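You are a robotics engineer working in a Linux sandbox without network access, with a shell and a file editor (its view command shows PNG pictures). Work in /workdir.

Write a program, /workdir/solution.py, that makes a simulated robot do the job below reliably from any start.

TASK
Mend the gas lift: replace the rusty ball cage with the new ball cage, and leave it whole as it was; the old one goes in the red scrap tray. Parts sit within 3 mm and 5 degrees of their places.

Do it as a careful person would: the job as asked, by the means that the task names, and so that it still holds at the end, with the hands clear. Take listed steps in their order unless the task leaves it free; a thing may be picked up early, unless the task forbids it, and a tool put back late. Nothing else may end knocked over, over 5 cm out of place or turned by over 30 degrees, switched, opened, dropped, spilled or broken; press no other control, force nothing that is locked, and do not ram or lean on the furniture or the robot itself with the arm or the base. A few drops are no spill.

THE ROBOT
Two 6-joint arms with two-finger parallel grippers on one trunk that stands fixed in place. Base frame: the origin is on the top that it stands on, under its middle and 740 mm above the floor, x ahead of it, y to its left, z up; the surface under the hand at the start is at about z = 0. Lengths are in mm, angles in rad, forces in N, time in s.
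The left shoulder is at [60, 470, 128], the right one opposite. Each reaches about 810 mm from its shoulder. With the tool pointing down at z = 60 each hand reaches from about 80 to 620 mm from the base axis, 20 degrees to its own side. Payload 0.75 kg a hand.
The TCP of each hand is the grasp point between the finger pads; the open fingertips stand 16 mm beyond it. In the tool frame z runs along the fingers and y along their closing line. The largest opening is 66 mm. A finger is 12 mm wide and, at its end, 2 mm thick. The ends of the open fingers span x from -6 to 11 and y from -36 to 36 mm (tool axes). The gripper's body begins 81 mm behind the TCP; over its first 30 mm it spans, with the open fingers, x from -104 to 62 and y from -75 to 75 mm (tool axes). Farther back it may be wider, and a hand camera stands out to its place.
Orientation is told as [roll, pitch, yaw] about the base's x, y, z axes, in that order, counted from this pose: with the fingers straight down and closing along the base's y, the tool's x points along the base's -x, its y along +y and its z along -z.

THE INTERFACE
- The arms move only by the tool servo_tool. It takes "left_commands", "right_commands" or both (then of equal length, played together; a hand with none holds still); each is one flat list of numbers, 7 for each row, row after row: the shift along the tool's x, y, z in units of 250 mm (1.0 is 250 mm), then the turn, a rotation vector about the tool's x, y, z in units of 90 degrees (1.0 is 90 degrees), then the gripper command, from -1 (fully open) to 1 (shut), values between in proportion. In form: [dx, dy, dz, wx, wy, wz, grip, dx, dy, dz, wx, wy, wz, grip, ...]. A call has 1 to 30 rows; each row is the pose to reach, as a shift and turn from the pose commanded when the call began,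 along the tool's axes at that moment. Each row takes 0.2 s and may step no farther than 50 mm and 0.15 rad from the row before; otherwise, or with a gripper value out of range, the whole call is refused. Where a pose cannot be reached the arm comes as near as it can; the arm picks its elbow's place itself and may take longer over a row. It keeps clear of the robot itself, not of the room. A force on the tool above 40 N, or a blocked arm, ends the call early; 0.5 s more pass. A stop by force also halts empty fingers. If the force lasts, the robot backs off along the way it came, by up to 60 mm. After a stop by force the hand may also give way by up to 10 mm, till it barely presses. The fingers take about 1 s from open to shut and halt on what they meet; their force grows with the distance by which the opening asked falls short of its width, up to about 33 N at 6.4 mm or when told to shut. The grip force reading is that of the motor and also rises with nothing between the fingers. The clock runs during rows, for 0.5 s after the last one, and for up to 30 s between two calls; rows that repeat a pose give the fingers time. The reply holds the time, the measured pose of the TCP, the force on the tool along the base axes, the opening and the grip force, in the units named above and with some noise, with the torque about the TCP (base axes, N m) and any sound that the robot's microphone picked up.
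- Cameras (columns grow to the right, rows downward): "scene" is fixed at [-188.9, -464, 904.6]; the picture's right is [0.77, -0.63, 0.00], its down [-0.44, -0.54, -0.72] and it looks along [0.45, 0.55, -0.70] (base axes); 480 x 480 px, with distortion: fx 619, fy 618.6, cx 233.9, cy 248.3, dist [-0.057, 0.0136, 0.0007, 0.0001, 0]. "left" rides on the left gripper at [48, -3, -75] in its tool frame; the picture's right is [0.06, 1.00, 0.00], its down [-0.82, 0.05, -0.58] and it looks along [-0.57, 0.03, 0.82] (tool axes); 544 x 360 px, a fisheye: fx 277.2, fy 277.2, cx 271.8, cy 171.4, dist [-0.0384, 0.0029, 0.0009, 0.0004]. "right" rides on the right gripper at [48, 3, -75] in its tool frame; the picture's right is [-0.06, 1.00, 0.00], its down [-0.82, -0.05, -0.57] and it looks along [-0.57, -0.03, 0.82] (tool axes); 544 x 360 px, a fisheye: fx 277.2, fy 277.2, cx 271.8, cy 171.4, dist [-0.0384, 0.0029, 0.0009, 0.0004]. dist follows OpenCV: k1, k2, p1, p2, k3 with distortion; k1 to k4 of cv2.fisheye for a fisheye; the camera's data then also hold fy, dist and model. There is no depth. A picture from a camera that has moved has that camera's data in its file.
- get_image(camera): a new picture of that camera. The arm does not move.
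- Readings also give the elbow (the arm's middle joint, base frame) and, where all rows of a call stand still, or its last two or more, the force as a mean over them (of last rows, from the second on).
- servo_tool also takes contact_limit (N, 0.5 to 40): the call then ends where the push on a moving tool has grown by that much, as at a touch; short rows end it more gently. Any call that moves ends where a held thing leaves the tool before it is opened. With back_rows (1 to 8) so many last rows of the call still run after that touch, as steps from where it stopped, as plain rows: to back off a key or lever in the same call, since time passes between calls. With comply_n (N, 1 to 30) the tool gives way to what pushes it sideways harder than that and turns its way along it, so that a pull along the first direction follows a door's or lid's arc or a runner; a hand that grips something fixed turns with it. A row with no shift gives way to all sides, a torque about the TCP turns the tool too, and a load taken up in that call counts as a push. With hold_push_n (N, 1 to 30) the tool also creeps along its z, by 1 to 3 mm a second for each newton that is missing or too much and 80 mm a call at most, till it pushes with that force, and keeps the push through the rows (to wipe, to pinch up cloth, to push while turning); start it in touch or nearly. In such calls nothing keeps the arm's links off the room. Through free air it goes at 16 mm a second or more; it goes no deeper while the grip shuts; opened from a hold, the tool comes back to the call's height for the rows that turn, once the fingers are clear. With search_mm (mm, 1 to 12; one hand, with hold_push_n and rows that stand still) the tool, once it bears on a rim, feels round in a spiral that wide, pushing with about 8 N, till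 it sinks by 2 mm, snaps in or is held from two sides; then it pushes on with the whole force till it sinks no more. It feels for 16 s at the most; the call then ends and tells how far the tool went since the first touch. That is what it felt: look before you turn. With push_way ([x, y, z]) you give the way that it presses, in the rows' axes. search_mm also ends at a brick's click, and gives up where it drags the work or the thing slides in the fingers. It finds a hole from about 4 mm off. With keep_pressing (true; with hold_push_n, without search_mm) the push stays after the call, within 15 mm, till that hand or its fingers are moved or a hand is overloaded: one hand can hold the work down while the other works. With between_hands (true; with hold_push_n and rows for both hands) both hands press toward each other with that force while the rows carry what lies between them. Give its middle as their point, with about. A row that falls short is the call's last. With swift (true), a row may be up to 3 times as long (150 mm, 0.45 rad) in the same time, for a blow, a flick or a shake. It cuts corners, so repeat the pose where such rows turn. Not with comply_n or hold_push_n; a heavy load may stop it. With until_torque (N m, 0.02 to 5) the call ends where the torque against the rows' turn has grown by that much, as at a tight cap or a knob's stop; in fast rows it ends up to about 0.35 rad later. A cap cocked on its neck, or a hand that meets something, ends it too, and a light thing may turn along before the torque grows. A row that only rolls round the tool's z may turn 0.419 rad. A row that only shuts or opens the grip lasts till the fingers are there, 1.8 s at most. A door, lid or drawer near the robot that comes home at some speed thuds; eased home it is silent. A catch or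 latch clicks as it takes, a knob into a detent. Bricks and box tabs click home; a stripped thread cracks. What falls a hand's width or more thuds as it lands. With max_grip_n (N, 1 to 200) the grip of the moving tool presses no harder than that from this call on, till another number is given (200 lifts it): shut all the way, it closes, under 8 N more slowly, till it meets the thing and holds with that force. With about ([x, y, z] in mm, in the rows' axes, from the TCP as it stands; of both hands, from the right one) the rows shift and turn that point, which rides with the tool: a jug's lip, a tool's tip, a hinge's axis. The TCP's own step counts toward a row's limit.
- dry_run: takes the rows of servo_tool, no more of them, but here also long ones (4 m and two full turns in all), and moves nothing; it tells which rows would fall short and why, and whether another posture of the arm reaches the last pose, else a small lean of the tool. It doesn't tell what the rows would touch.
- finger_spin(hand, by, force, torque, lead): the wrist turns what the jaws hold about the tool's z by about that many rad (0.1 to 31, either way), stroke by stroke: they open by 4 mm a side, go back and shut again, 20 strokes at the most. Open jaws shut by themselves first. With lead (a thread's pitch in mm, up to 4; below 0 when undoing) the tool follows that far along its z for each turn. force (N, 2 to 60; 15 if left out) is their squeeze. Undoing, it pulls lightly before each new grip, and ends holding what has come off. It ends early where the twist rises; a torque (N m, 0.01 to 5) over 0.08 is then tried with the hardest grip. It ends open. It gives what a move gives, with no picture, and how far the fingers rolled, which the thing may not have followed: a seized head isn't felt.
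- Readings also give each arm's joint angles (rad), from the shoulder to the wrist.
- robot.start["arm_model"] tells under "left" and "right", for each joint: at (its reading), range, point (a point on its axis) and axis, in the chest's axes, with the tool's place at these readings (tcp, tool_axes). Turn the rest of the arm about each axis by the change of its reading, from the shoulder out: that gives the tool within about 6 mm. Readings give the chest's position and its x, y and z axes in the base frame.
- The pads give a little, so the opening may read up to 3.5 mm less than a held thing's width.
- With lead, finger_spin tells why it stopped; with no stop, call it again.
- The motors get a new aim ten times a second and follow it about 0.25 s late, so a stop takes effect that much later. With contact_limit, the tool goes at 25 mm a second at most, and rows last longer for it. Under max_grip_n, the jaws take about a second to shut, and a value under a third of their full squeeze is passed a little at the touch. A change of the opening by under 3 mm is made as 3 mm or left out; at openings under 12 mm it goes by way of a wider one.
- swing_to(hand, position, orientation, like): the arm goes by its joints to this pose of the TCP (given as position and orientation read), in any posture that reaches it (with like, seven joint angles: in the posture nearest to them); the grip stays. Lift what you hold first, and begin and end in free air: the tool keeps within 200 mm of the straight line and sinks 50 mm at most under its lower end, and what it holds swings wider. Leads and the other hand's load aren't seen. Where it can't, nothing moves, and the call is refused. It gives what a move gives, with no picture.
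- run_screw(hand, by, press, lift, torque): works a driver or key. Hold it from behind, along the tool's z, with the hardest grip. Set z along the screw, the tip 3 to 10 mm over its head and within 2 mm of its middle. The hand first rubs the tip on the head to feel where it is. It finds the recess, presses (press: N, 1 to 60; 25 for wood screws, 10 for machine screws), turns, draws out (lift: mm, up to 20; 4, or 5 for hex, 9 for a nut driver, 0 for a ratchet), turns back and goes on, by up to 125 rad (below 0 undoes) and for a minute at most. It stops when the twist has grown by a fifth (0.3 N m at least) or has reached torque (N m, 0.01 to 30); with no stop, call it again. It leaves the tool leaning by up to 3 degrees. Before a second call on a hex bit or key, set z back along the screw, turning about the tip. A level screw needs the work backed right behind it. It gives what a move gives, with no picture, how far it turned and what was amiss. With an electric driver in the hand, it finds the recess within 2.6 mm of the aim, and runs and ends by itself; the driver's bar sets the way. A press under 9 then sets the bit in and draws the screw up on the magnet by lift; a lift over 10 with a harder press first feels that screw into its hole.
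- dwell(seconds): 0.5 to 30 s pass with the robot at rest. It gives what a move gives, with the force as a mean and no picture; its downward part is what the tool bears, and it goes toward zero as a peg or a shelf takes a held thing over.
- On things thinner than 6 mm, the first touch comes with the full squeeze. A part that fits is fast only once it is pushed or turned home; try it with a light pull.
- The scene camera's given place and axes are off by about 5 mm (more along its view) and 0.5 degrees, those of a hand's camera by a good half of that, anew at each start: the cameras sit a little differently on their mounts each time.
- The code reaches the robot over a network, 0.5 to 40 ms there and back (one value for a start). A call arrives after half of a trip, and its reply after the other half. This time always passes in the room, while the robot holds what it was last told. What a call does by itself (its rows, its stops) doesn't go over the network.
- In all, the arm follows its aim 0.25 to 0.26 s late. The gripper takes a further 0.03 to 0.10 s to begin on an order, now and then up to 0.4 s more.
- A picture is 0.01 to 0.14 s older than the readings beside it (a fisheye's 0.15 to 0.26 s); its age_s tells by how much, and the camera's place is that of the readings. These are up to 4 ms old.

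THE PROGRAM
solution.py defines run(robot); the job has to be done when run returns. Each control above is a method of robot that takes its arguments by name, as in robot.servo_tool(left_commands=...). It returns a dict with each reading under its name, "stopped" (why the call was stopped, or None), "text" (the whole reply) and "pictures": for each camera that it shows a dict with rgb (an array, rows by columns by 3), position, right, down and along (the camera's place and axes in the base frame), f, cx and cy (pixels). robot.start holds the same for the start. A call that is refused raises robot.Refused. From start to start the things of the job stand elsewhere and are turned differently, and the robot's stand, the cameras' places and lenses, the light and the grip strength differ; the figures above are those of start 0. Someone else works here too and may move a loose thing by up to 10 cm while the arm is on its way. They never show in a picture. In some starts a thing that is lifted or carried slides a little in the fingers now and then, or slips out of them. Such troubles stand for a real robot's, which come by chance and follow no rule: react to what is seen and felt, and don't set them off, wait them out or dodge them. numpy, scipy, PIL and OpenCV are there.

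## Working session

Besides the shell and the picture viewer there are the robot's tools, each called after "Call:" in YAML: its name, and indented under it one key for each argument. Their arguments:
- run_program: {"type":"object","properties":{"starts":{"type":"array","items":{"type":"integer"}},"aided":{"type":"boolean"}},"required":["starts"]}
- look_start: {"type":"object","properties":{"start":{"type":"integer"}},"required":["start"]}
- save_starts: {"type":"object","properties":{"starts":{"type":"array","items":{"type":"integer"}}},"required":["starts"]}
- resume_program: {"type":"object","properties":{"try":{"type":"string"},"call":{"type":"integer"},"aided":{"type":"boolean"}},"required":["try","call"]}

Start 0 reads:
clock: 0.0
left_position: [300.4, 469.7, 326.1]
left_orientation: [0.002, 0.009, 0.0]
left_ft_force: [-0.1, 0.8, 0.0]
left_wrist_torque: [0.01, 0.05, 0.0]
left_gripper_width: 65.9
left_gripper_force: 0.1
left_joint angles: [0.003, -0.335, 0.0, 1.585, -0.002, 1.901, 0.002]
left_elbow: [16.9, 470.0, 430.9]
right_position: [300.7, -469.7, 326.5]
right_orientation: [0.0, 0.005, 0.004]
right_ft_force: [0.2, -0.3, 0.1]
right_wrist_torque: [-0.01, -0.01, 0.01]
right_gripper_width: 65.9
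right_gripper_force: 0.1
right_joint angles: [0.0, -0.337, 0.0, 1.583, 0.0, 1.901, -0.003]
right_elbow: [17.0, -470.0, 431.1]
chest position: [0.0, -0.0, 127.8]
chest axes: [[1.0, 0.0, 0.0], [0.0, 1.0, 0.0], [0.0, 0.0, 1.0]]
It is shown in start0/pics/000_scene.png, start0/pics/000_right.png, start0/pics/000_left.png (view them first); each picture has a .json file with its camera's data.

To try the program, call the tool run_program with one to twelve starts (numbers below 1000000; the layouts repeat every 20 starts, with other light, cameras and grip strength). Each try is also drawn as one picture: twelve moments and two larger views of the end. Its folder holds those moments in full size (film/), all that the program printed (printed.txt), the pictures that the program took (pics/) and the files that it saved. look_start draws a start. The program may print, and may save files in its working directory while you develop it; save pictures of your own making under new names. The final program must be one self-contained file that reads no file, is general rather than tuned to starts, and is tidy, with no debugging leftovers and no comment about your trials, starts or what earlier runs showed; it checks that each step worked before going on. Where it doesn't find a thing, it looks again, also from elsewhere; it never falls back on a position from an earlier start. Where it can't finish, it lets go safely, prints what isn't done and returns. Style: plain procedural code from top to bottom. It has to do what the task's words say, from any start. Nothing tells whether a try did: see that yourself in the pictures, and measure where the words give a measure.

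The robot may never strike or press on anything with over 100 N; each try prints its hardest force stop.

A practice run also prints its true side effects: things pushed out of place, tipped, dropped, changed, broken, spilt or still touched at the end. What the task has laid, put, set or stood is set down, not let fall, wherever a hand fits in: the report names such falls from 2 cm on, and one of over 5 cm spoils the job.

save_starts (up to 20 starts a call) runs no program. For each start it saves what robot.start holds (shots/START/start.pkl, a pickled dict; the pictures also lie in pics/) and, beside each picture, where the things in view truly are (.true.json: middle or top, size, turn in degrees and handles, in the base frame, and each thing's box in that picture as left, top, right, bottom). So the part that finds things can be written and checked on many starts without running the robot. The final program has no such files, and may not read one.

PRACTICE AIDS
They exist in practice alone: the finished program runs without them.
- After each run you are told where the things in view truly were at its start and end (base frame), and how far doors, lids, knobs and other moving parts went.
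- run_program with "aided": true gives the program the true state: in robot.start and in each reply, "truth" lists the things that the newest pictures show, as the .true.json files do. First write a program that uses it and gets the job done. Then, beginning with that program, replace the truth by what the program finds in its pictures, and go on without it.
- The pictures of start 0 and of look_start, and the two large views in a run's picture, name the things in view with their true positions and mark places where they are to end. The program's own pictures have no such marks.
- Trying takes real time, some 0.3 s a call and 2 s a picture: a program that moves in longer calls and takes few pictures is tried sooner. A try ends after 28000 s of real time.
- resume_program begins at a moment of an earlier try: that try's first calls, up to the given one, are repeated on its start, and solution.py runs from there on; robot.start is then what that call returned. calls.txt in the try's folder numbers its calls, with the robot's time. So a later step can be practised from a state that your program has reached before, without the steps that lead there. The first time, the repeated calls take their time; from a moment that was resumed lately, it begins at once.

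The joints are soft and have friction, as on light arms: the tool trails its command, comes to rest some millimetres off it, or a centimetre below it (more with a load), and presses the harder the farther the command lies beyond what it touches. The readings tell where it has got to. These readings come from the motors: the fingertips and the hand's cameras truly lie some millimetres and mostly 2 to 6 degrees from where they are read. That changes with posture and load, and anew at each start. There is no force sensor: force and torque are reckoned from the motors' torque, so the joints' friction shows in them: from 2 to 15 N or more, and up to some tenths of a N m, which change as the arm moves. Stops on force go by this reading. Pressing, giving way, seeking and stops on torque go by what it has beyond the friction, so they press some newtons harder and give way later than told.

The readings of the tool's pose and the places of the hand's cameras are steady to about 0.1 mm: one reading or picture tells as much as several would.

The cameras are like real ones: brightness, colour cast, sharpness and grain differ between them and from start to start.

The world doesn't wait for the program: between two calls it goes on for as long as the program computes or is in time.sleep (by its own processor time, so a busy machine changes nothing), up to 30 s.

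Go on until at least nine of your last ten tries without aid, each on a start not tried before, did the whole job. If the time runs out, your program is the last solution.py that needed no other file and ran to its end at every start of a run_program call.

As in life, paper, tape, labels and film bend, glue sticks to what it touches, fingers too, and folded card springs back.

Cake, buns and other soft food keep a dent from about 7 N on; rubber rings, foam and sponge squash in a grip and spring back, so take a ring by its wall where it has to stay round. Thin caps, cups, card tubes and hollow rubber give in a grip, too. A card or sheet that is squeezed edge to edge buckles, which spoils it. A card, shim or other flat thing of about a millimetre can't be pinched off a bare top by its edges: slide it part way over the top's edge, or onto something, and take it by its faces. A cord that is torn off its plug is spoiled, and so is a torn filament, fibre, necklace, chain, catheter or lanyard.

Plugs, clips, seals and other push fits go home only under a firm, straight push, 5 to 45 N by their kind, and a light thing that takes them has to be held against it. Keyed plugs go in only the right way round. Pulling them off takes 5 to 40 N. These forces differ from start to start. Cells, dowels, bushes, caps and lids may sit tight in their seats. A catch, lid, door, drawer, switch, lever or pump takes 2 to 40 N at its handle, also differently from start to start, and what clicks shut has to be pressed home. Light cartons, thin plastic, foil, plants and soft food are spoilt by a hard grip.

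```bash
cd /workdir; ls -laR . | head -50; cat start0/pics/*.json; nproc; python3 -c "import cv2, scipy, numpy; print(cv2.__version__, scipy.__version__, numpy.__version__)"
```

```text
.:
total 16
drwxr-xr-x  4 agent agent 4096 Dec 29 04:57 .
drwxr-xr-x 22 root  root  4096 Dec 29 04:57 ..
drwxr-xr-x  2 agent agent 4096 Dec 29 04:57 pics
drwxr-xr-x  3 agent agent 4096 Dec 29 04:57 start0

./pics:
total 8
drwxr-xr-x 2 agent agent 4096 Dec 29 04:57 .
drwxr-xr-x 4 agent agent 4096 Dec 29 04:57 ..

./start0:
total 12
drwxr-xr-x 3 agent agent 4096 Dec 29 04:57 .
drwxr-xr-x 4 agent agent 4096 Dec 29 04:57 ..
drwxr-xr-x 2 agent agent 4096 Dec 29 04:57 pics

./start0/pics:
total 820
drwxr-xr-x 2 agent agent   4096 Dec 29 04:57 .
drwxr-xr-x 3 agent agent   4096 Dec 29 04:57 ..
-rw-r--r-- 1 agent agent    271 Jan  1  1970 000_left.json
-rw-r--r-- 1 agent agent 254294 Jan  1  1970 000_left.png
-rw-r--r-- 1 agent agent    273 Jan  1  1970 000_right.json
-rw-r--r-- 1 agent agent 227514 Jan  1  1970 000_right.png
-rw-r--r-- 1 agent agent    272 Jan  1  1970 000_scene.json
-rw-r--r-- 1 agent agent 328402 Jan  1  1970 000_scene.png
{"position": [253.9, 466.5, 402.7], "right": [-0.0591, 0.9983, 0.0009], "down": [0.8214, 0.0482, 0.5683], "along": [0.5673, 0.0343, -0.8228], "f": 277.2, "cx": 271.8, "cy": 171.4, "fy": 277.2, "dist": [-0.0384, 0.0029, 0.0009, 0.0004], "model": "fisheye", "age_s": 0.218}{"position": [253.6, -467.0, 402.7], "right": [0.0577, 0.9983, -0.002], "down": [0.8201, -0.0462, 0.5703], "along": [0.5693, -0.0345, -0.8214], "f": 277.2, "cx": 271.8, "cy": 171.4, "fy": 277.2, "dist": [-0.0384, 0.0029, 0.0009, 0.0004], "model": "fisheye", "age_s": 0.181}{"position": [-188.9, -464.0, 904.6], "right": [0.773, -0.6344, 0.0], "down": [-0.443, -0.5398, -0.7158], "along": [0.4541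, 0.5534, -0.6983], "f": 619.0, "cx": 233.9, "cy": 248.3, "fy": 618.6, "dist": [-0.057, 0.0136, 0.0007, 0.0001, 0], "model": "radial", "age_s": 0.036}2
4.12.0 1.16.1 2.3.5
```

View /workdir/start0/pics/000_scene.png

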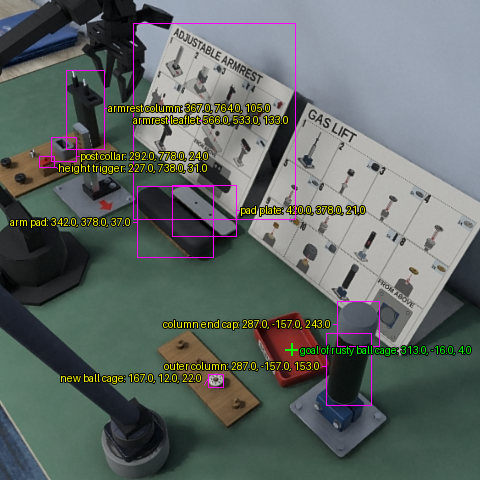

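View /workdir/start0/pics/000_right.png

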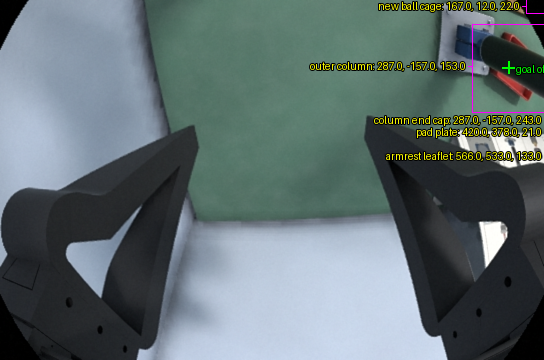

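View /workdir/start0/pics/000_left.png

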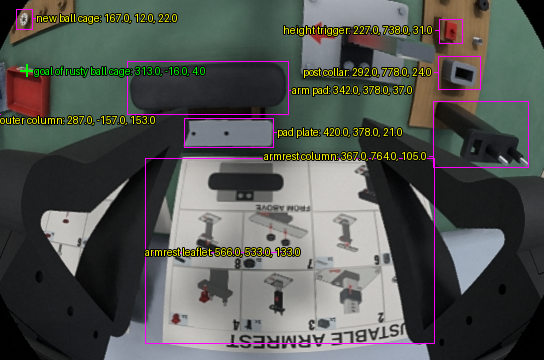

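Call:
save_starts:
  starts: [0,1,2,3,4,5,6,7,8,9,10,11,12,13,14,15,16,17,18,19]

```text
shots/0: start.pkl, pics/000_scene.true.json, pics/000_right.true.json, pics/000_left.true.json
shots/1: start.pkl, pics/000_scene.true.json, pics/000_right.true.json, pics/000_left.true.json
shots/2: start.pkl, pics/000_scene.true.json, pics/000_right.true.json, pics/000_left.true.json
shots/3: start.pkl, pics/000_scene.true.json, pics/000_right.true.json, pics/000_left.true.json
shots/4: start.pkl, pics/000_scene.true.json, pics/000_right.true.json, pics/000_left.true.json
shots/5: start.pkl, pics/000_scene.true.json, pics/000_right.true.json, pics/000_left.true.json
shots/6: start.pkl, pics/000_scene.true.json, pics/000_right.true.json, pics/000_left.true.json
shots/7: start.pkl, pics/000_scene.true.json, pics/000_right.true.json, pics/000_left.true.json
shots/8: start.pkl, pics/000_scene.true.json, pics/000_right.true.json, pics/000_left.true.json
shots/9: start.pkl, pics/000_scene.true.json, pics/000_right.true.json, pics/000_left.true.json
shots/10: start.pkl, pics/000_scene.true.json, pics/000_right.true.json, pics/000_left.true.json
shots/11: start.pkl, pics/000_scene.true.json, pics/000_right.true.json, pics/000_left.true.json
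shots/12: start.pkl, pics/000_scene.true.json, pics/000_right.true.json, pics/000_left.true.json
shots/13: start.pkl, pics/000_scene.true.json, pics/000_right.true.json, pics/000_left.true.json
shots/14: start.pkl, pics/000_scene.true.json, pics/000_right.true.json, pics/000_left.true.json
shots/15: start.pkl, pics/000_scene.true.json, pics/000_right.true.json, pics/000_left.true.json
shots/16: start.pkl, pics/000_scene.true.json, pics/000_right.true.json, pics/000_left.true.json
shots/17: start.pkl, pics/000_scene.true.json, pics/000_right.true.json, pics/000_left.true.json
shots/18: start.pkl, pics/000_scene.true.json, pics/000_right.true.json, pics/000_left.true.json
shots/19: start.pkl, pics/000_scene.true.json, pics/000_right.true.json, pics/000_left.true.json
```

```bash
cd /workdir; ls shots/0 shots/0/pics; for c in scene right left; do cat shots/0/pics/000_$c.true.json; echo; done; python3 -c "
import pickle
s=pickle.load(open('shots/0/start.pkl','rb'))
for k,v in s.items():
    if k!='pictures': print(k,':',v)
print({k:{a:b for a,b in v.items() if a!='rgb'} for k,v in s['pictures'].items()})
"
```

```text
shots/0:
pics
start.pkl

shots/0/pics:
000_left.json
000_left.png
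000_left.true.json
000_right.json
000_right.png
000_right.true.json
000_scene.json
000_scene.png
000_scene.true.json
{"time_s": 0.0, "things": [{"name": "new ball cage", "centre": [167.0, 12.0, 22.0], "size": [24.0, 24.0, 6.0], "yaw": -90.0, "tilt": 0, "foot_top_z": [19.0, 25.0], "box": [208, 374, 223, 387]}, {"name": "outer column", "centre": [287.0, -157.0, 153.0], "size": [50.0, 50.0, 160.0], "yaw": -90.0, "tilt": 0, "foot_top_z": [73.0, 233.0], "box": [326, 333, 371, 405]}, {"name": "column end cap", "centre": [287.0, -157.0, 243.0], "size": [54.0, 54.0, 35.0], "yaw": -90.0, "tilt": 0, "foot_top_z": [225.0, 260.0], "box": [337, 301, 379, 346]}, {"name": "red scrap tray", "top": [313.0, -16.0, 4.0], "size": [120.0, 80.0], "yaw": -108.0}, {"name": "arm pad", "centre": [342.0, 378.0, 37.0], "size": [224.0, 58.0, 38.0], "yaw": -90.0, "tilt": 0, "foot_top_z": [18.0, 56.0], "box": [137, 186, 213, 257]}, {"name": "pad plate", "centre": [420.0, 378.0, 21.0], "size": [190.0, 42.0, 5.0], "yaw": -90.0, "tilt": 0, "foot_top_z": [18.0, 23.0], "box": [172, 185, 236, 236]}, {"name": "armrest leaflet", "centre": [566.0, 533.0, 133.0], "size": [420.0, 193.0, 265.0], "yaw": -90.0, "tilt": 0, "foot_top_z": [0.0, 265.0], "box": [133, 23, 295, 219]}, {"name": "armrest column", "centre": [367.0, 764.0, 105.0], "size": [112.0, 42.0, 191.0], "yaw": -90.0, "tilt": 0, "foot_top_z": [9.0, 200.0], "box": [66, 70, 104, 149]}, {"name": "height trigger", "centre": [227.0, 738.0, 31.0], "size": [21.0, 28.0, 40.0], "yaw": -90.0, "tilt": 0, "foot_top_z": [11.0, 51.0], "box": [39, 156, 54, 167]}, {"name": "post collar", "centre": [292.0, 778.0, 24.0], "size": [58.0, 36.0, 30.0], "yaw": -90.0, "tilt": 0, "foot_top_z": [9.0, 39.0], "box": [51, 137, 76, 161]}]}
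{"time_s": 0.0, "things": [{"name": "new ball cage", "centre": [167.0, 12.0, 22.0], "size": [24.0, 24.0, 6.0], "yaw": -90.0, "tilt": 0, "foot_top_z": [19.0, 25.0], "box": [526, -11, 544, 13]}, {"name": "outer column", "centre": [287.0, -157.0, 153.0], "size": [50.0, 50.0, 160.0], "yaw": -90.0, "tilt": 0, "foot_top_z": [73.0, 233.0], "box": [472, 24, 569, 112]}, {"name": "column end cap", "centre": [287.0, -157.0, 243.0], "size": [54.0, 54.0, 35.0], "yaw": -90.0, "tilt": 0, "foot_top_z": [225.0, 260.0], "box": [546, 64, 570, 122]}, {"name": "red scrap tray", "top": [313.0, -16.0, 4.0], "size": [120.0, 80.0], "yaw": -108.0}, {"name": "arm pad", "centre": [342.0, 378.0, 37.0], "size": [224.0, 58.0, 38.0], "yaw": -90.0, "tilt": 0, "foot_top_z": [18.0, 56.0]}, {"name": "pad plate", "centre": [420.0, 378.0, 21.0], "size": [190.0, 42.0, 5.0], "yaw": -90.0, "tilt": 0, "foot_top_z": [18.0, 23.0], "box": [565, 119, 572, 134]}, {"name": "armrest leaflet", "centre": [566.0, 533.0, 133.0], "size": [420.0, 193.0, 265.0], "yaw": -90.0, "tilt": 0, "foot_top_z": [0.0, 265.0], "box": [562, 137, 573, 174]}, {"name": "armrest column", "centre": [367.0, 764.0, 105.0], "size": [112.0, 42.0, 191.0], "yaw": -90.0, "tilt": 0, "foot_top_z": [9.0, 200.0]}, {"name": "height trigger", "centre": [227.0, 738.0, 31.0], "size": [21.0, 28.0, 40.0], "yaw": -90.0, "tilt": 0, "foot_top_z": [11.0, 51.0]}, {"name": "post collar", "centre": [292.0, 778.0, 24.0], "size": [58.0, 36.0, 30.0], "yaw": -90.0, "tilt": 0, "foot_top_z": [9.0, 39.0]}]}
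{"time_s": 0.0, "things": [{"name": "new ball cage", "centre": [167.0, 12.0, 22.0], "size": [24.0, 24.0, 6.0], "yaw": -90.0, "tilt": 0, "foot_top_z": [19.0, 25.0], "box": [16, 9, 32, 29]}, {"name": "outer column", "centre": [287.0, -157.0, 153.0], "size": [50.0, 50.0, 160.0], "yaw": -90.0, "tilt": 0, "foot_top_z": [73.0, 233.0], "box": [-26, 88, -16, 113]}, {"name": "column end cap", "centre": [287.0, -157.0, 243.0], "size": [54.0, 54.0, 35.0], "yaw": -90.0, "tilt": 0, "foot_top_z": [225.0, 260.0]}, {"name": "red scrap tray", "top": [313.0, -16.0, 4.0], "size": [120.0, 80.0], "yaw": -108.0}, {"name": "arm pad", "centre": [342.0, 378.0, 37.0], "size": [224.0, 58.0, 38.0], "yaw": -90.0, "tilt": 0, "foot_top_z": [18.0, 56.0], "box": [127, 61, 288, 114]}, {"name": "pad plate", "centre": [420.0, 378.0, 21.0], "size": [190.0, 42.0, 5.0], "yaw": -90.0, "tilt": 0, "foot_top_z": [18.0, 23.0], "box": [184, 118, 273, 147]}, {"name": "armrest leaflet", "centre": [566.0, 533.0, 133.0], "size": [420.0, 193.0, 265.0], "yaw": -90.0, "tilt": 0, "foot_top_z": [0.0, 265.0], "box": [145, 158, 434, 343]}, {"name": "armrest column", "centre": [367.0, 764.0, 105.0], "size": [112.0, 42.0, 191.0], "yaw": -90.0, "tilt": 0, "foot_top_z": [9.0, 200.0], "box": [433, 101, 528, 167]}, {"name": "height trigger", "centre": [227.0, 738.0, 31.0], "size": [21.0, 28.0, 40.0], "yaw": -90.0, "tilt": 0, "foot_top_z": [11.0, 51.0], "box": [439, 19, 462, 43]}, {"name": "post collar", "centre": [292.0, 778.0, 24.0], "size": [58.0, 36.0, 30.0], "yaw": -90.0, "tilt": 0, "foot_top_z": [9.0, 39.0], "box": [438, 56, 480, 89]}]}
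stopped : None
text : clock: 0.0
left_position: [300.4, 469.7, 326.1]
left_orientation: [0.002, 0.009, 0.0]
left_ft_force: [-0.1, 0.8, 0.0]
left_wrist_torque: [0.01, 0.05, 0.0]
left_gripper_width: 65.9
left_gripper_force: 0.1
left_joint angles: [0.003, -0.335, 0.0, 1.585, -0.002, 1.901, 0.002]
left_elbow: [16.9, 470.0, 430.9]
right_position: [300.7, -469.7, 326.5]
right_orientation: [0.0, 0.005, 0.004]
right_ft_force: [0.2, -0.3, 0.1]
right_wrist_torque: [-0.01, -0.01, 0.01]
right_gripper_width: 65.9
right_gripper_force: 0.1
right_joint angles: [0.0, -0.337, 0.0, 1.583, 0.0, 1.901, -0.003]
right_elbow: [17.0, -470.0, 431.1]
chest position: [0.0, -0.0, 127.8]
chest axes: [[1.0, 0.0, 0.0], [0.0, 1.0, 0.0], [0.0, 0.0, 1.0]]
clock : 0.0
left_position : [300.4, 469.7, 326.1]
left_orientation : [0.002, 0.009, 0.0]
left_ft_force : [-0.1, 0.8, 0.0]
left_wrist_torque : [0.01, 0.05, 0.0]
left_gripper_width : 65.9
left_gripper_force : 0.1
left_joint angles : [0.003, -0.335, 0.0, 1.585, -0.002, 1.901, 0.002]
left_elbow : [16.9, 470.0, 430.9]
right_position : [300.7, -469.7, 326.5]
right_orientation : [0.0, 0.005, 0.004]
right_ft_force : [0.2, -0.3, 0.1]
right_wrist_torque : [-0.01, -0.01, 0.01]
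right_gripper_width : 65.9
right_gripper_force : 0.1
right_joint angles : [0.0, -0.337, 0.0, 1.583, 0.0, 1.901, -0.003]
right_elbow : [17.0, -470.0, 431.1]
chest position : [0.0, -0.0, 127.8]
chest axes : [[1.0, 0.0, 0.0], [0.0, 1.0, 0.0], [0.0, 0.0, 1.0]]
arm_model : {'left': {'at': [0.00279, -0.33598, 0.0, 1.58476, -0.00157, 1.90136, 0.00192], 'range': [[-3.05433, 3.05433], [-1.81514, 1.22173], [0.0, 0.0], [0.03491, 3.10669], [-3.05433, 3.05433], [-1.8326, 2.19911], [-3.05433, 3.05433]], 'point': [[60.0, 470.0, -48.0], [60.0, 470.0, 0.0], [60.0, 470.0, 0.0], [17.3, 470.1, 302.9], [207.1, 469.6, 366.2], [301.9, 469.3, 397.8], [301.0, 469.5, 293.1]], 'axis': [[0.0, 0.0, -1.0], [0.0029, 1.0, 0.0], [0.0, 0.0, 0.0], [0.0029, 1.0, 0.0], [-0.9486, 0.0027, -0.3164], [0.0024, 1.0, 0.0015], [0.0087, -0.0015, 1.0]], 'slides': [False, False, False, False, False, False, False], 'tcp': [300.3, 469.6, 198.1], 'tool_axes': [[-1.0, -0.0004, 0.0079], [-0.0004, 1.0, 0.0015], [-0.0079, 0.0015, -1.0]]}, 'right': {'at': [0.0007, -0.33632, 0.0, 1.58389, -0.00052, 1.90014, -0.00367], 'range': [[-3.05433, 3.05433], [-1.81514, 1.22173], [0.0, 0.0], [0.03491, 3.10669], [-3.05433, 3.05433], [-1.8326, 2.19911], [-3.05433, 3.05433]], 'point': [[60.0, -470.0, -48.0], [60.0, -470.0, 0.0], [60.0, -470.0, 0.0], [17.2, -470.0, 302.9], [206.9, -469.9, 366.4], [301.7, -469.8, 398.2], [301.1, -469.9, 293.4]], 'axis': [[0.0, 0.0, 1.0], [-0.0008, 1.0, 0.0], [0.0, 0.0, 0.0], [-0.0008, 1.0, 0.0], [0.9482, 0.0007, 0.3176], [-0.0006, 1.0, -0.0005], [-0.0061, -0.0005, -1.0]], 'slides': [False, False, False, False, False, False, False], 'tcp': [300.6, -469.9, 198.4], 'tool_axes': [[-1.0, -0.0034, 0.0053], [-0.0034, 1.0, -0.0005], [-0.0053, -0.0005, -1.0]]}}
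{'scene': {'position': array([-188.9, -464. ,  904.6]), 'right': array([ 0.773 , -0.6344,  0.    ]), 'down': array([-0.443 , -0.5398, -0.7158]), 'along': array([ 0.4541,  0.5534, -0.6983]), 'f': 619.0, 'cx': 233.9, 'cy': 248.3, 'fy': 618.6, 'dist': array([-0.057 ,  0.0136,  0.0007,  0.0001,  0.    ]), 'model': 'radial', 'age_s': 0.036}, 'right': {'position': array([ 253.6, -467. ,  402.7]), 'right': array([ 0.0577,  0.9983, -0.002 ]), 'down': array([ 0.8201, -0.0462,  0.5703]), 'along': array([ 0.5693, -0.0345, -0.8214]), 'f': 277.2, 'cx': 271.8, 'cy': 171.4, 'fy': 277.2, 'dist': array([-0.0384,  0.0029,  0.0009,  0.0004]), 'model': 'fisheye', 'age_s': 0.181}, 'left': {'position': array([253.9, 466.5, 402.7]), 'right': array([-5.910e-02,  9.983e-01,  9.000e-04]), 'down': array([0.8214, 0.0482, 0.5683]), 'along': array([ 0.5673,  0.0343, -0.8228]), 'f': 277.2, 'cx': 271.8, 'cy': 171.4, 'fy': 277.2, 'dist': array([-0.0384,  0.0029,  0.0009,  0.0004]), 'model': 'fisheye', 'age_s': 0.218}}
```

```bash
cd /workdir; mkdir -p v; python3 -c "
import pickle,cv2,numpy as np
ims=[pickle.load(open(f'shots/{i}/start.pkl','rb'))['pictures']['scene']['rgb'][...,::-1] for i in range(20)]
for k in range(4):
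    sub=ims[k*6:(k+1)*6]
    while len(sub)<6: sub.append(sub[0]*0)
    cv2.imwrite(f'v/sc{k}.png',np.vstack([np.hstack(sub[:3]),np.hstack(sub[3:])]))
cv2.imwrite('v/s0big.png',cv2.resize(ims[0][80:480,140:480],None,fx=3,fy=3,interpolation=cv2.INTER_CUBIC))
"
```

```text
(no output)
```

View /workdir/v/sc0.png

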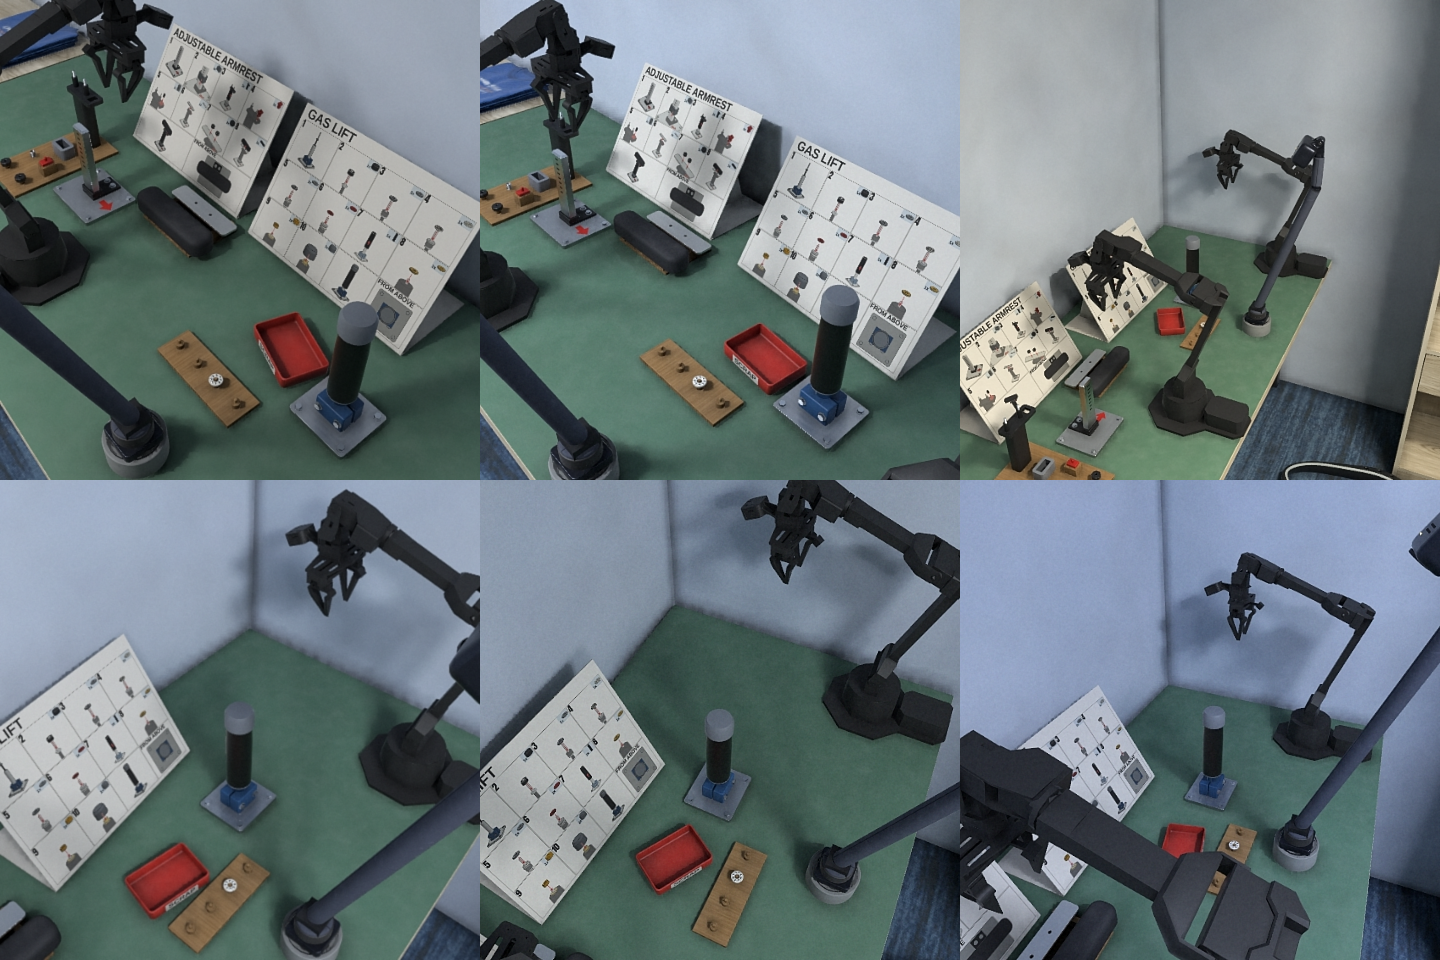

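View /workdir/v/s0big.png

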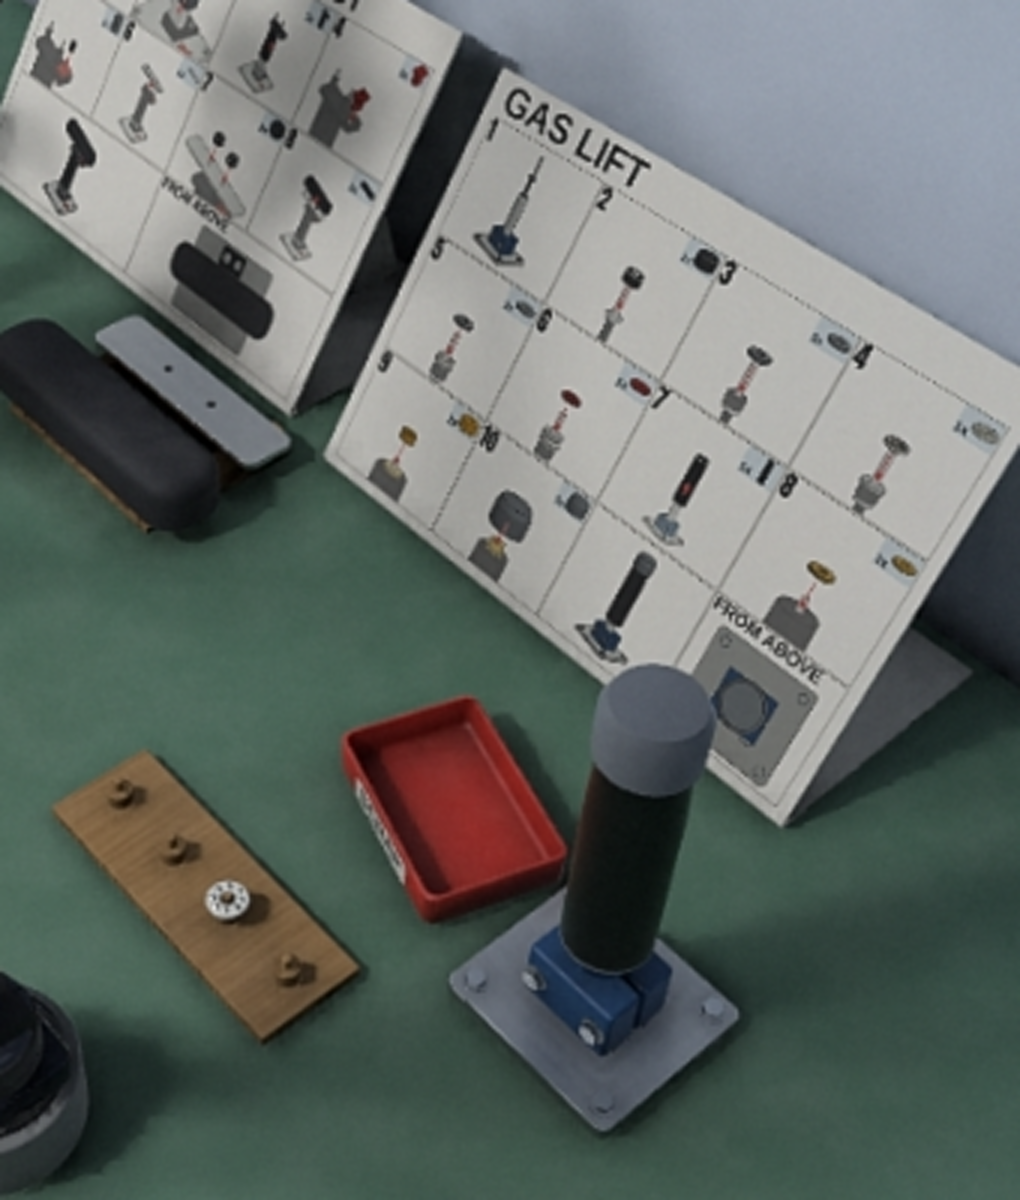

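```bash
cd /workdir; python3 -c "
import json,pickle
for i in range(20):
    d={}
    for c in ['scene','left','right']:
        for t in json.load(open(f'shots/{i}/pics/000_{c}.true.json'))['things']: d[t['name']]=t
    s=pickle.load(open(f'shots/{i}/start.pkl','rb'))
    print(i, s['pictures']['scene']['position'], s['left_position'], s['right_position'], s['chest position'])
    for n,t in d.items():
        if any(w in n for w in ['cage','outer','cap','scrap']): print('    ',n,t.get('centre',t.get('top')),t['size'],t['yaw'])
    print('    other:',[n for n in d if not any(w in n for w in ['cage','outer','cap','scrap'])])
"
```

```text
0 [-188.9 -464.   904.6] [300.4, 469.7, 326.1] [300.7, -469.7, 326.5] [0.0, -0.0, 127.8]
     new ball cage [167.0, 12.0, 22.0] [24.0, 24.0, 6.0] -90.0
     outer column [287.0, -157.0, 153.0] [50.0, 50.0, 160.0] -90.0
     column end cap [287.0, -157.0, 243.0] [54.0, 54.0, 35.0] -90.0
     red scrap tray [313.0, -16.0, 4.0] [120.0, 80.0] -108.0
    other: ['arm pad', 'pad plate', 'armrest leaflet', 'armrest column', 'height trigger', 'post collar']
1 [-216.4 -520.9  836.2] [300.5, 470.1, 326.1] [300.3, -469.7, 326.2] [-0.1, 0.1, 128.2]
     new ball cage [238.0, 12.0, 22.0] [24.0, 24.0, 6.0] -90.0
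     outer column [358.0, -157.0, 153.0] [50.0, 50.0, 160.0] -90.0
     column end cap [358.0, -157.0, 243.0] [54.0, 54.0, 35.0] -90.0
     red scrap tray [366.0, -19.0, 4.0] [120.0, 80.0] -95.0
    other: ['arm pad', 'pad plate', 'height trigger', 'armrest column', 'armrest leaflet', 'post collar']
2 [-527.9 1722.9 1311.6] [300.5, 470.4, 325.3] [300.6, -470.0, 326.2] [-0.0, -0.1, 128.0]
     new ball cage [167.0, 83.0, 22.0] [24.0, 24.0, 6.0] -90.0
     outer column [287.0, -87.0, 153.0] [50.0, 50.0, 160.0] -90.0
     column end cap [287.0, -86.0, 243.0] [54.0, 54.0, 35.0] -90.0
     red scrap tray [287.0, 102.0, 4.0] [120.0, 80.0] -59.0
    other: ['arm pad', 'pad plate', 'armrest leaflet', 'armrest column']
3 [-181.4  425.2  938.2] [300.5, 469.7, 325.8] [301.0, -470.0, 326.2] [-0.1, 0.1, 127.8]
     new ball cage [167.0, 12.0, 22.0] [24.0, 24.0, 6.0] -90.0
     outer column [287.0, -157.0, 153.0] [50.0, 50.0, 160.0] -90.0
     column end cap [287.0, -157.0, 243.0] [54.0, 54.0, 35.0] -90.0
     red scrap tray [264.0, 73.0, 4.0] [120.0, 80.0] -101.0
    other: ['arm pad', 'pad plate', 'armrest leaflet', 'armrest column', 'height trigger', 'post collar']
4 [  28.3  468.8 1031.2] [300.5, 469.8, 326.4] [300.6, -470.0, 326.5] [-0.0, -0.1, 128.2]
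     new ball cage [167.0, 83.0, 22.0] [24.0, 24.0, 6.0] -90.0
     outer column [287.0, -87.0, 153.0] [50.0, 50.0, 160.0] -90.0
     column end cap [287.0, -86.0, 243.0] [54.0, 54.0, 35.0] -90.0
     red scrap tray [296.0, 99.0, 4.0] [120.0, 80.0] -121.0
    other: ['arm pad', 'pad plate', 'armrest leaflet', 'armrest column']
5 [-42.  685.2 786.6] [300.6, 469.9, 325.6] [300.2, -470.0, 325.9] [-0.1, 0.1, 128.0]
     new ball cage [132.0, 47.0, 22.0] [24.0, 24.0, 6.0] -90.0
     outer column [252.0, -122.0, 153.0] [50.0, 50.0, 160.0] -90.0
     column end cap [252.0, -122.0, 243.0] [54.0, 54.0, 35.0] -90.0
     red scrap tray [238.0, 99.0, 4.0] [120.0, 80.0] -76.0
    other: ['arm pad', 'pad plate', 'armrest leaflet', 'armrest column', 'height trigger']
6 [-179.8  582.6  800. ] [300.8, 469.9, 325.9] [300.3, -469.8, 326.5] [0.1, -0.0, 128.0]
     new ball cage [238.0, 12.0, 22.0] [24.0, 24.0, 6.0] -90.0
     outer column [358.0, -157.0, 153.0] [50.0, 50.0, 160.0] -90.0
     column end cap [358.0, -157.0, 243.0] [54.0, 54.0, 35.0] -90.0
     red scrap tray [352.0, 64.0, 4.0] [120.0, 80.0] -71.0
    other: ['arm pad', 'pad plate', 'height trigger', 'armrest column', 'armrest leaflet', 'post collar']
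7 [ -81.9  746.2 1234.2] [300.5, 469.8, 326.0] [300.9, -469.9, 326.7] [0.1, 0.0, 128.0]
     new ball cage [238.0, 12.0, 22.0] [24.0, 24.0, 6.0] -90.0
     outer column [358.0, -157.0, 153.0] [50.0, 50.0, 160.0] -90.0
     column end cap [358.0, -157.0, 243.0] [54.0, 54.0, 35.0] -90.0
     red scrap tray [345.0, 67.0, 4.0] [120.0, 80.0] -102.0
    other: ['arm pad', 'pad plate', 'height trigger', 'armrest column', 'armrest leaflet', 'post collar']
8 [ 11.5 626.  886.8] [300.5, 470.1, 326.1] [300.5, -469.7, 326.6] [-0.1, -0.2, 127.9]
     new ball cage [132.0, 47.0, 22.0] [24.0, 24.0, 6.0] -90.0
     outer column [252.0, -122.0, 153.0] [50.0, 50.0, 160.0] -90.0
     column end cap [252.0, -122.0, 243.0] [54.0, 54.0, 35.0] -90.0
     red scrap tray [243.0, 89.0, 4.0] [120.0, 80.0] -78.0
    other: ['arm pad', 'pad plate', 'armrest leaflet', 'armrest column', 'height trigger']
9 [-355.2  486.2  737.3] [300.1, 470.4, 326.1] [300.5, -470.0, 326.3] [0.0, 0.0, 128.0]
     new ball cage [96.0, 83.0, 22.0] [24.0, 24.0, 6.0] -90.0
     outer column [217.0, -87.0, 153.0] [50.0, 50.0, 160.0] -90.0
     column end cap [216.0, -86.0, 243.0] [54.0, 54.0, 35.0] -90.0
     red scrap tray [208.0, 113.0, 4.0] [120.0, 80.0] -61.0
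    other: ['arm pad', 'pad plate', 'armrest leaflet', 'armrest column']
10 [-140.8  624.7  789. ] [300.3, 470.6, 326.2] [300.7, -470.1, 326.5] [-0.1, -0.0, 127.8]
     new ball cage [167.0, 12.0, 22.0] [24.0, 24.0, 6.0] -90.0
     outer column [287.0, -157.0, 153.0] [50.0, 50.0, 160.0] -90.0
     column end cap [287.0, -157.0, 243.0] [54.0, 54.0, 35.0] -90.0
     red scrap tray [304.0, 9.0, 4.0] [120.0, 80.0] -57.0
    other: ['arm pad', 'pad plate', 'armrest leaflet', 'armrest column', 'height trigger', 'post collar']
11 [-490.5 1141.6 1267.8] [300.6, 470.3, 326.3] [300.3, -470.1, 326.1] [0.1, -0.1, 128.0]
     new ball cage [96.0, 83.0, 22.0] [24.0, 24.0, 6.0] -90.0
     outer column [217.0, -87.0, 153.0] [50.0, 50.0, 160.0] -90.0
     column end cap [216.0, -86.0, 243.0] [54.0, 54.0, 35.0] -90.0
     red scrap tray [221.0, 69.0, 4.0] [120.0, 80.0] -118.0
    other: ['arm pad', 'pad plate', 'armrest leaflet', 'armrest column']
12 [-255.5  559.9  748.1] [300.8, 470.1, 326.2] [300.3, -469.7, 326.1] [0.0, 0.0, 128.0]
     new ball cage [167.0, 12.0, 22.0] [24.0, 24.0, 6.0] -90.0
     outer column [287.0, -157.0, 153.0] [50.0, 50.0, 160.0] -90.0
     column end cap [287.0, -157.0, 243.0] [54.0, 54.0, 35.0] -90.0
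     red scrap tray [303.0, 34.0, 4.0] [120.0, 80.0] -83.0
    other: ['arm pad', 'pad plate', 'armrest leaflet', 'armrest column', 'height trigger', 'post collar']
13 [-194.3  507.2  861.4] [300.6, 470.1, 326.0] [300.1, -470.1, 326.0] [0.0, 0.1, 128.0]
     new ball cage [167.0, 12.0, 22.0] [24.0, 24.0, 6.0] -90.0
     outer column [287.0, -157.0, 153.0] [50.0, 50.0, 160.0] -90.0
     column end cap [287.0, -157.0, 243.0] [54.0, 54.0, 35.0] -90.0
     red scrap tray [302.0, 75.0, 4.0] [120.0, 80.0] -108.0
    other: ['arm pad', 'pad plate', 'armrest leaflet', 'armrest column', 'height trigger', 'post collar']
14 [-320.4  823.9 1018.8] [300.4, 470.2, 325.8] [300.6, -470.2, 326.4] [-0.1, 0.0, 128.0]
     new ball cage [167.0, 12.0, 22.0] [24.0, 24.0, 6.0] -90.0
     outer column [287.0, -157.0, 153.0] [50.0, 50.0, 160.0] -90.0
     column end cap [287.0, -157.0, 243.0] [54.0, 54.0, 35.0] -90.0
     red scrap tray [316.0, 64.0, 4.0] [120.0, 80.0] -93.0
    other: ['arm pad', 'pad plate', 'armrest leaflet', 'armrest column', 'height trigger', 'post collar']
15 [ -67.7  397.8 1025.3] [300.1, 470.1, 326.6] [300.7, -469.9, 326.2] [-0.1, 0.0, 127.8]
     new ball cage [167.0, 83.0, 22.0] [24.0, 24.0, 6.0] -90.0
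     outer column [287.0, -87.0, 153.0] [50.0, 50.0, 160.0] -90.0
     column end cap [287.0, -86.0, 243.0] [54.0, 54.0, 35.0] -90.0
     red scrap tray [310.0, 119.0, 4.0] [120.0, 80.0] -66.0
    other: ['arm pad', 'pad plate', 'armrest leaflet', 'armrest column']
16 [ 68.2 529.6 993. ] [300.1, 470.3, 326.2] [300.1, -470.1, 326.0] [-0.0, -0.0, 128.0]
     new ball cage [238.0, 12.0, 22.0] [24.0, 24.0, 6.0] -90.0
     outer column [358.0, -157.0, 153.0] [50.0, 50.0, 160.0] -90.0
     column end cap [358.0, -157.0, 243.0] [54.0, 54.0, 35.0] -90.0
     red scrap tray [394.0, -3.0, 4.0] [120.0, 80.0] -94.0
    other: ['arm pad', 'pad plate', 'height trigger', 'armrest column', 'armrest leaflet', 'post collar']
17 [-85.2 688.2 796.8] [300.6, 470.1, 326.0] [300.4, -469.9, 326.2] [0.1, 0.0, 128.1]
     new ball cage [167.0, 83.0, 22.0] [24.0, 24.0, 6.0] -90.0
     outer column [287.0, -87.0, 153.0] [50.0, 50.0, 160.0] -90.0
     column end cap [287.0, -86.0, 243.0] [54.0, 54.0, 35.0] -90.0
     red scrap tray [288.0, 117.0, 4.0] [120.0, 80.0] -85.0
    other: ['arm pad', 'pad plate', 'armrest leaflet', 'armrest column']
18 [-213.1 -512.7  848.9] [300.4, 470.2, 326.5] [300.7, -470.0, 326.4] [-0.1, -0.1, 128.0]
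     new ball cage [167.0, 83.0, 22.0] [24.0, 24.0, 6.0] -90.0
     outer column [287.0, -87.0, 153.0] [50.0, 50.0, 160.0] -90.0
     column end cap [287.0, -86.0, 243.0] [54.0, 54.0, 35.0] -90.0
     red scrap tray [303.0, 57.0, 4.0] [120.0, 80.0] -79.0
    other: ['arm pad', 'pad plate', 'armrest leaflet', 'armrest column']
19 [ 19.3 536.4 970.9] [300.5, 470.4, 325.9] [300.5, -470.1, 326.1] [0.1, 0.1, 128.1]
     new ball cage [167.0, 83.0, 22.0] [24.0, 24.0, 6.0] -90.0
     outer column [287.0, -87.0, 153.0] [50.0, 50.0, 160.0] -90.0
     column end cap [287.0, -86.0, 243.0] [54.0, 54.0, 35.0] -90.0
     red scrap tray [295.0, 57.0, 4.0] [120.0, 80.0] -67.0
    other: ['arm pad', 'pad plate', 'armrest leaflet', 'armrest column']
```

```bash
mkdir -p /workdir/dev; cd /workdir; cat > dev/lib0.py <<'EOF'
import numpy as np, cv2, pickle
from scipy.spatial.transform import Rotation as Rot
np.set_printoptions(precision=2, suppress=True, linewidth=160)
R0 = np.diag([-1., 1., -1.])
def rpy_to_R(o): return Rot.from_euler('xyz', o).as_matrix() @ R0
def R_to_rpy(R): return Rot.from_matrix(R @ R0).as_euler('xyz')
def rv(v): return Rot.from_rotvec(v).as_matrix()
def logR(R): return Rot.from_matrix(R).as_rotvec()
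def unit(v): v=np.asarray(v,float); return v/np.linalg.norm(v)
class S: pass
def init(robot):
    S.robot=robot; S.last=robot.start; S.cmd={}; S.grip={'left':-1.,'right':-1.}; S.n=0
    for h in ('left','right'): S.cmd[h]=pose(h)
def pose(h): return np.array(S.last[h+'_position'],float), rpy_to_R(S.last[h+'_orientation'])
def brief(h,tag=''):
    r=S.last; p,R=pose(h)
    print(f"{tag:12s} t={r['clock']} {h} p={p} dp={p-S.cmd[h][0]} drot={np.degrees(logR(R@S.cmd[h][1].T))} F={r[h+'_ft_force']} T={r[h+'_wrist_torque']} w={r[h+'_gripper_width']} gf={r[h+'_gripper_force']} stop={r['stopped']}")
def move(h,p,R=None,grip=None,step=30.,rstep=0.12,hold=0,**kw):
    p0,Ra=S.cmd[h]
    if R is None: R=Ra
    if grip is not None: S.grip[h]=grip
    p=np.asarray(p,float); w=logR(Ra.T@R)
    n=max(1,int(np.ceil(max(np.linalg.norm(p-p0)/step,np.linalg.norm(w)/rstep))))
    way=[(p0+(p-p0)*k/n,Ra@rv(w*k/n)) for k in range(1,n+1)]+[(p,R)]*hold
    while way:
        part,way=way[:30],way[30:]
        pc,Rc=S.cmd[h]; rows=[]
        for q,Q in part: rows+=list(Rc.T@(q-pc)/250)+list(logR(Rc.T@Q)/(np.pi/2))+[S.grip[h]]
        S.last=S.robot.servo_tool(**{h+'_commands':[float(x) for x in rows]},**kw)
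        S.cmd[h]=part[-1]
        if S.last['stopped']:
            S.cmd[h]=pose(h); break
    return S.last
def swing(h,p,R,like=None):
    kw={} if like is None else {'like':like}
    S.last=S.robot.swing_to(hand=h,position=[float(x) for x in p],orientation=[float(x) for x in R_to_rpy(R)],**kw)
    S.cmd[h]=(np.asarray(p,float),R)
def snap(cam,name):
    r=S.robot.get_image(camera=cam); pic=r['pictures'][cam]
    cv2.imwrite(name+'.png',pic['rgb'][...,::-1])
    pickle.dump({k:v for k,v in r.items()},open(name+'.pkl','wb'))
    return pic
CAMR={'left':np.array([[0.06,1,0],[-.82,.05,-.58],[-.57,.03,.82]]).T,'right':np.array([[-0.06,1,0],[-.82,-.05,-.57],[-.57,-.03,.82]]).T}
CAMP={'left':np.array([48,-3,-75.]),'right':np.array([48,3,-75.])}
def tool(azim,elev,flip=False):
    """fingers point along azimuth (deg), dipping elev deg below level; camera above unless flip"""
    a,e=np.radians([azim,elev])
    z=np.array([np.cos(a)*np.cos(e),np.sin(a)*np.cos(e),-np.sin(e)])
    y=np.array([-np.sin(a),np.cos(a),0.])
    if not flip: y=-y
    return np.column_stack([np.cross(y,z),y,z])
EOF
cat > dev/kin.py <<'EOF'
import numpy as np, pickle
from scipy.spatial.transform import Rotation as Rot
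from scipy.optimize import least_squares
st=pickle.load(open('/workdir/shots/0/start.pkl','rb'))
AM=st['arm_model']; CH=np.array([0,0,128.])
def fk(h,q,pts=False):
    m=AM[h]; R=np.eye(3); t=np.zeros(3); P=[]
    for i in range(7):
        a=np.array(m['axis'][i]); p=np.array(m['point'][i]); P.append(R@p+t+CH)
        if i==2: continue
        Q=Rot.from_rotvec(a/np.linalg.norm(a)*(q[i]-m['at'][i])).as_matrix()
        t=t+R@(p-Q@p); R=R@Q
    out=(R@np.array(m['tcp'])+t+CH, R@np.array(m['tool_axes']).T)
    return out+(P,) if pts else out
def ik(h,p,R,q0=None):
    m=AM[h]; rg=np.array(m['range']); idx=[0,1,3,4,5,6]
    q0=np.array(m['at'] if q0 is None else q0,float)
    def f(x):
        q=q0.copy(); q[idx]=x; pp,RR=fk(h,q)
        return np.r_[pp-p,200*Rot.from_matrix(RR@R.T).as_rotvec()]
    s=least_squares(f,np.clip(q0[idx],rg[idx,0]+1e-3,rg[idx,1]-1e-3),bounds=(rg[idx,0],rg[idx,1]))
    q=q0.copy(); q[idx]=s.x
    return q,np.linalg.norm(s.fun)
EOF
cat > /tmp/t.py <<'EOF'
import sys; sys.path.insert(0,'/workdir/dev')
from lib0 import *; from kin import *
print(tool(0,90,True)); print(tool(0,90))
for h,p,R in [('left',[400,100,200],tool(-30,10)),('right',[287,-157,300],tool(54,90,True)),('right',[287,-157,300],tool(54,90)),('right',[287,-157,200],tool(54,0)),('right',[287,-157,400],tool(54,0)),('right',[287,-157,200],tool(54,0,True)),('right',[167,12,30],tool(77,90,True)),('left',[167,12,30],tool(-77,90,True)),('left',[287,-157,240],tool(-70,0))]:
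    for q0 in (None,[0,0,0,2,0,-.5,0],[0,0,0,2,0,-.5,3],[0,0,0,1.5,0,1.5,3]):
        q,e=ik(h,np.array(p,float),R,q0); print(h,p,q,round(e,1))
EOF
python3 /tmp/t.py
```

```text
[[-1. -0.  0.]
 [ 0.  1.  0.]
 [-0.  0. -1.]]
[[ 1.  0.  0.]
 [ 0. -1.  0.]
 [ 0. -0. -1.]]
left [400, 100, 200] [ 1.01  0.09  0.    2.16  0.85 -0.66  2.5 ] 0.0
left [400, 100, 200] [ 1.01  0.09  0.    2.16  0.85 -0.66  2.5 ] 0.0
left [400, 100, 200] [ 1.01  0.09  0.    2.16  0.85 -0.66  2.5 ] 0.0
left [400, 100, 200] [ 1.01  0.09  0.    2.16  0.85 -0.66  2.5 ] 0.0
right [287, -157, 300] [ 0.94  0.13  0.    1.16  0.    1.85 -0.  ] 0.0
right [287, -157, 300] [ 0.94  0.13  0.    1.16  0.    1.85 -0.  ] 0.0
right [287, -157, 300] [ 0.96  0.12  0.    1.18  3.05 -1.83  3.05] 25.5
right [287, -157, 300] [ 0.96  0.12  0.    1.18  3.05 -1.83  3.05] 25.5
right [287, -157, 300] [0.92 0.13 0.   1.17 0.02 1.84 3.05] 15.2
right [287, -157, 300] [ 0.99  0.12  0.    1.18  3.05 -1.83  0.02] 16.9
right [287, -157, 300] [0.92 0.13 0.   1.17 0.02 1.84 3.05] 15.2
right [287, -157, 300] [0.92 0.13 0.   1.17 0.02 1.84 3.05] 15.2
right [287, -157, 200] [ 0.9  -0.2   0.    2.66  3.05  0.89  0.05] 6.0
right [287, -157, 200] [ 0.89 -0.2   0.    2.66 -0.11 -0.89 -3.05] 8.4
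right [287, -157, 200] [ 0.99 -0.2   0.    2.66  0.11 -0.89  3.05] 7.9
right [287, -157, 200] [ 0.99 -0.2   0.    2.66  0.11 -0.89  3.05] 7.9
right [287, -157, 400] [ 0.94 -0.57  0.    2.19  3.05  0.04  0.09] 0.5
right [287, -157, 400] [ 0.94 -0.57  0.    2.19 -0.09 -0.04 -3.05] 0.5
right [287, -157, 400] [ 0.95 -0.57  0.    2.19  0.09 -0.04  3.05] 0.1
right [287, -157, 400] [ 0.95 -0.57  0.    2.19  0.09 -0.04  3.05] 0.1
right [287, -157, 200] [ 0.94 -0.2   0.    2.66  0.   -0.89 -0.  ] 0.0
right [287, -157, 200] [ 0.94 -0.2   0.    2.66  0.   -0.89 -0.  ] 0.0
right [287, -157, 200] [ 0.94 -0.2   0.    2.66  0.   -0.89 -0.  ] 0.0
right [287, -157, 200] [ 0.9  -0.18  0.    2.67  3.05  0.93  3.05] 28.7
right [167, 12, 30] [1.35 0.59 0.   1.37 0.   1.18 0.01] 0.0
right [167, 12, 30] [1.35 0.59 0.   1.37 0.   1.18 0.01] 0.0
right [167, 12, 30] [ 1.36  0.6   0.    1.36  3.05 -1.19  3.05] 33.8
right [167, 12, 30] [ 1.36  0.6   0.    1.36  3.05 -1.19  3.05] 33.8
left [167, 12, 30] [ 1.34  0.52  0.    1.5  -0.    1.12 -0.  ] 0.0
left [167, 12, 30] [ 1.34  0.52  0.    1.5  -0.    1.12 -0.  ] 0.0
left [167, 12, 30] [ 1.35  0.52  0.    1.5   3.05 -1.13  3.05] 32.5
left [167, 12, 30] [ 1.35  0.52  0.    1.5   3.05 -1.13  3.05] 32.5
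left [287, -157, 240] [1.21 0.49 0.   1.51 3.05 0.43 0.08] 5.2
left [287, -157, 240] [ 1.21  0.49  0.    1.5  -0.09 -0.43 -3.05] 5.5
left [287, -157, 240] [ 1.24  0.49  0.    1.5   0.09 -0.43  3.05] 4.7
left [287, -157, 240] [ 1.24  0.49  0.    1.5   0.09 -0.43  3.05] 4.7
```

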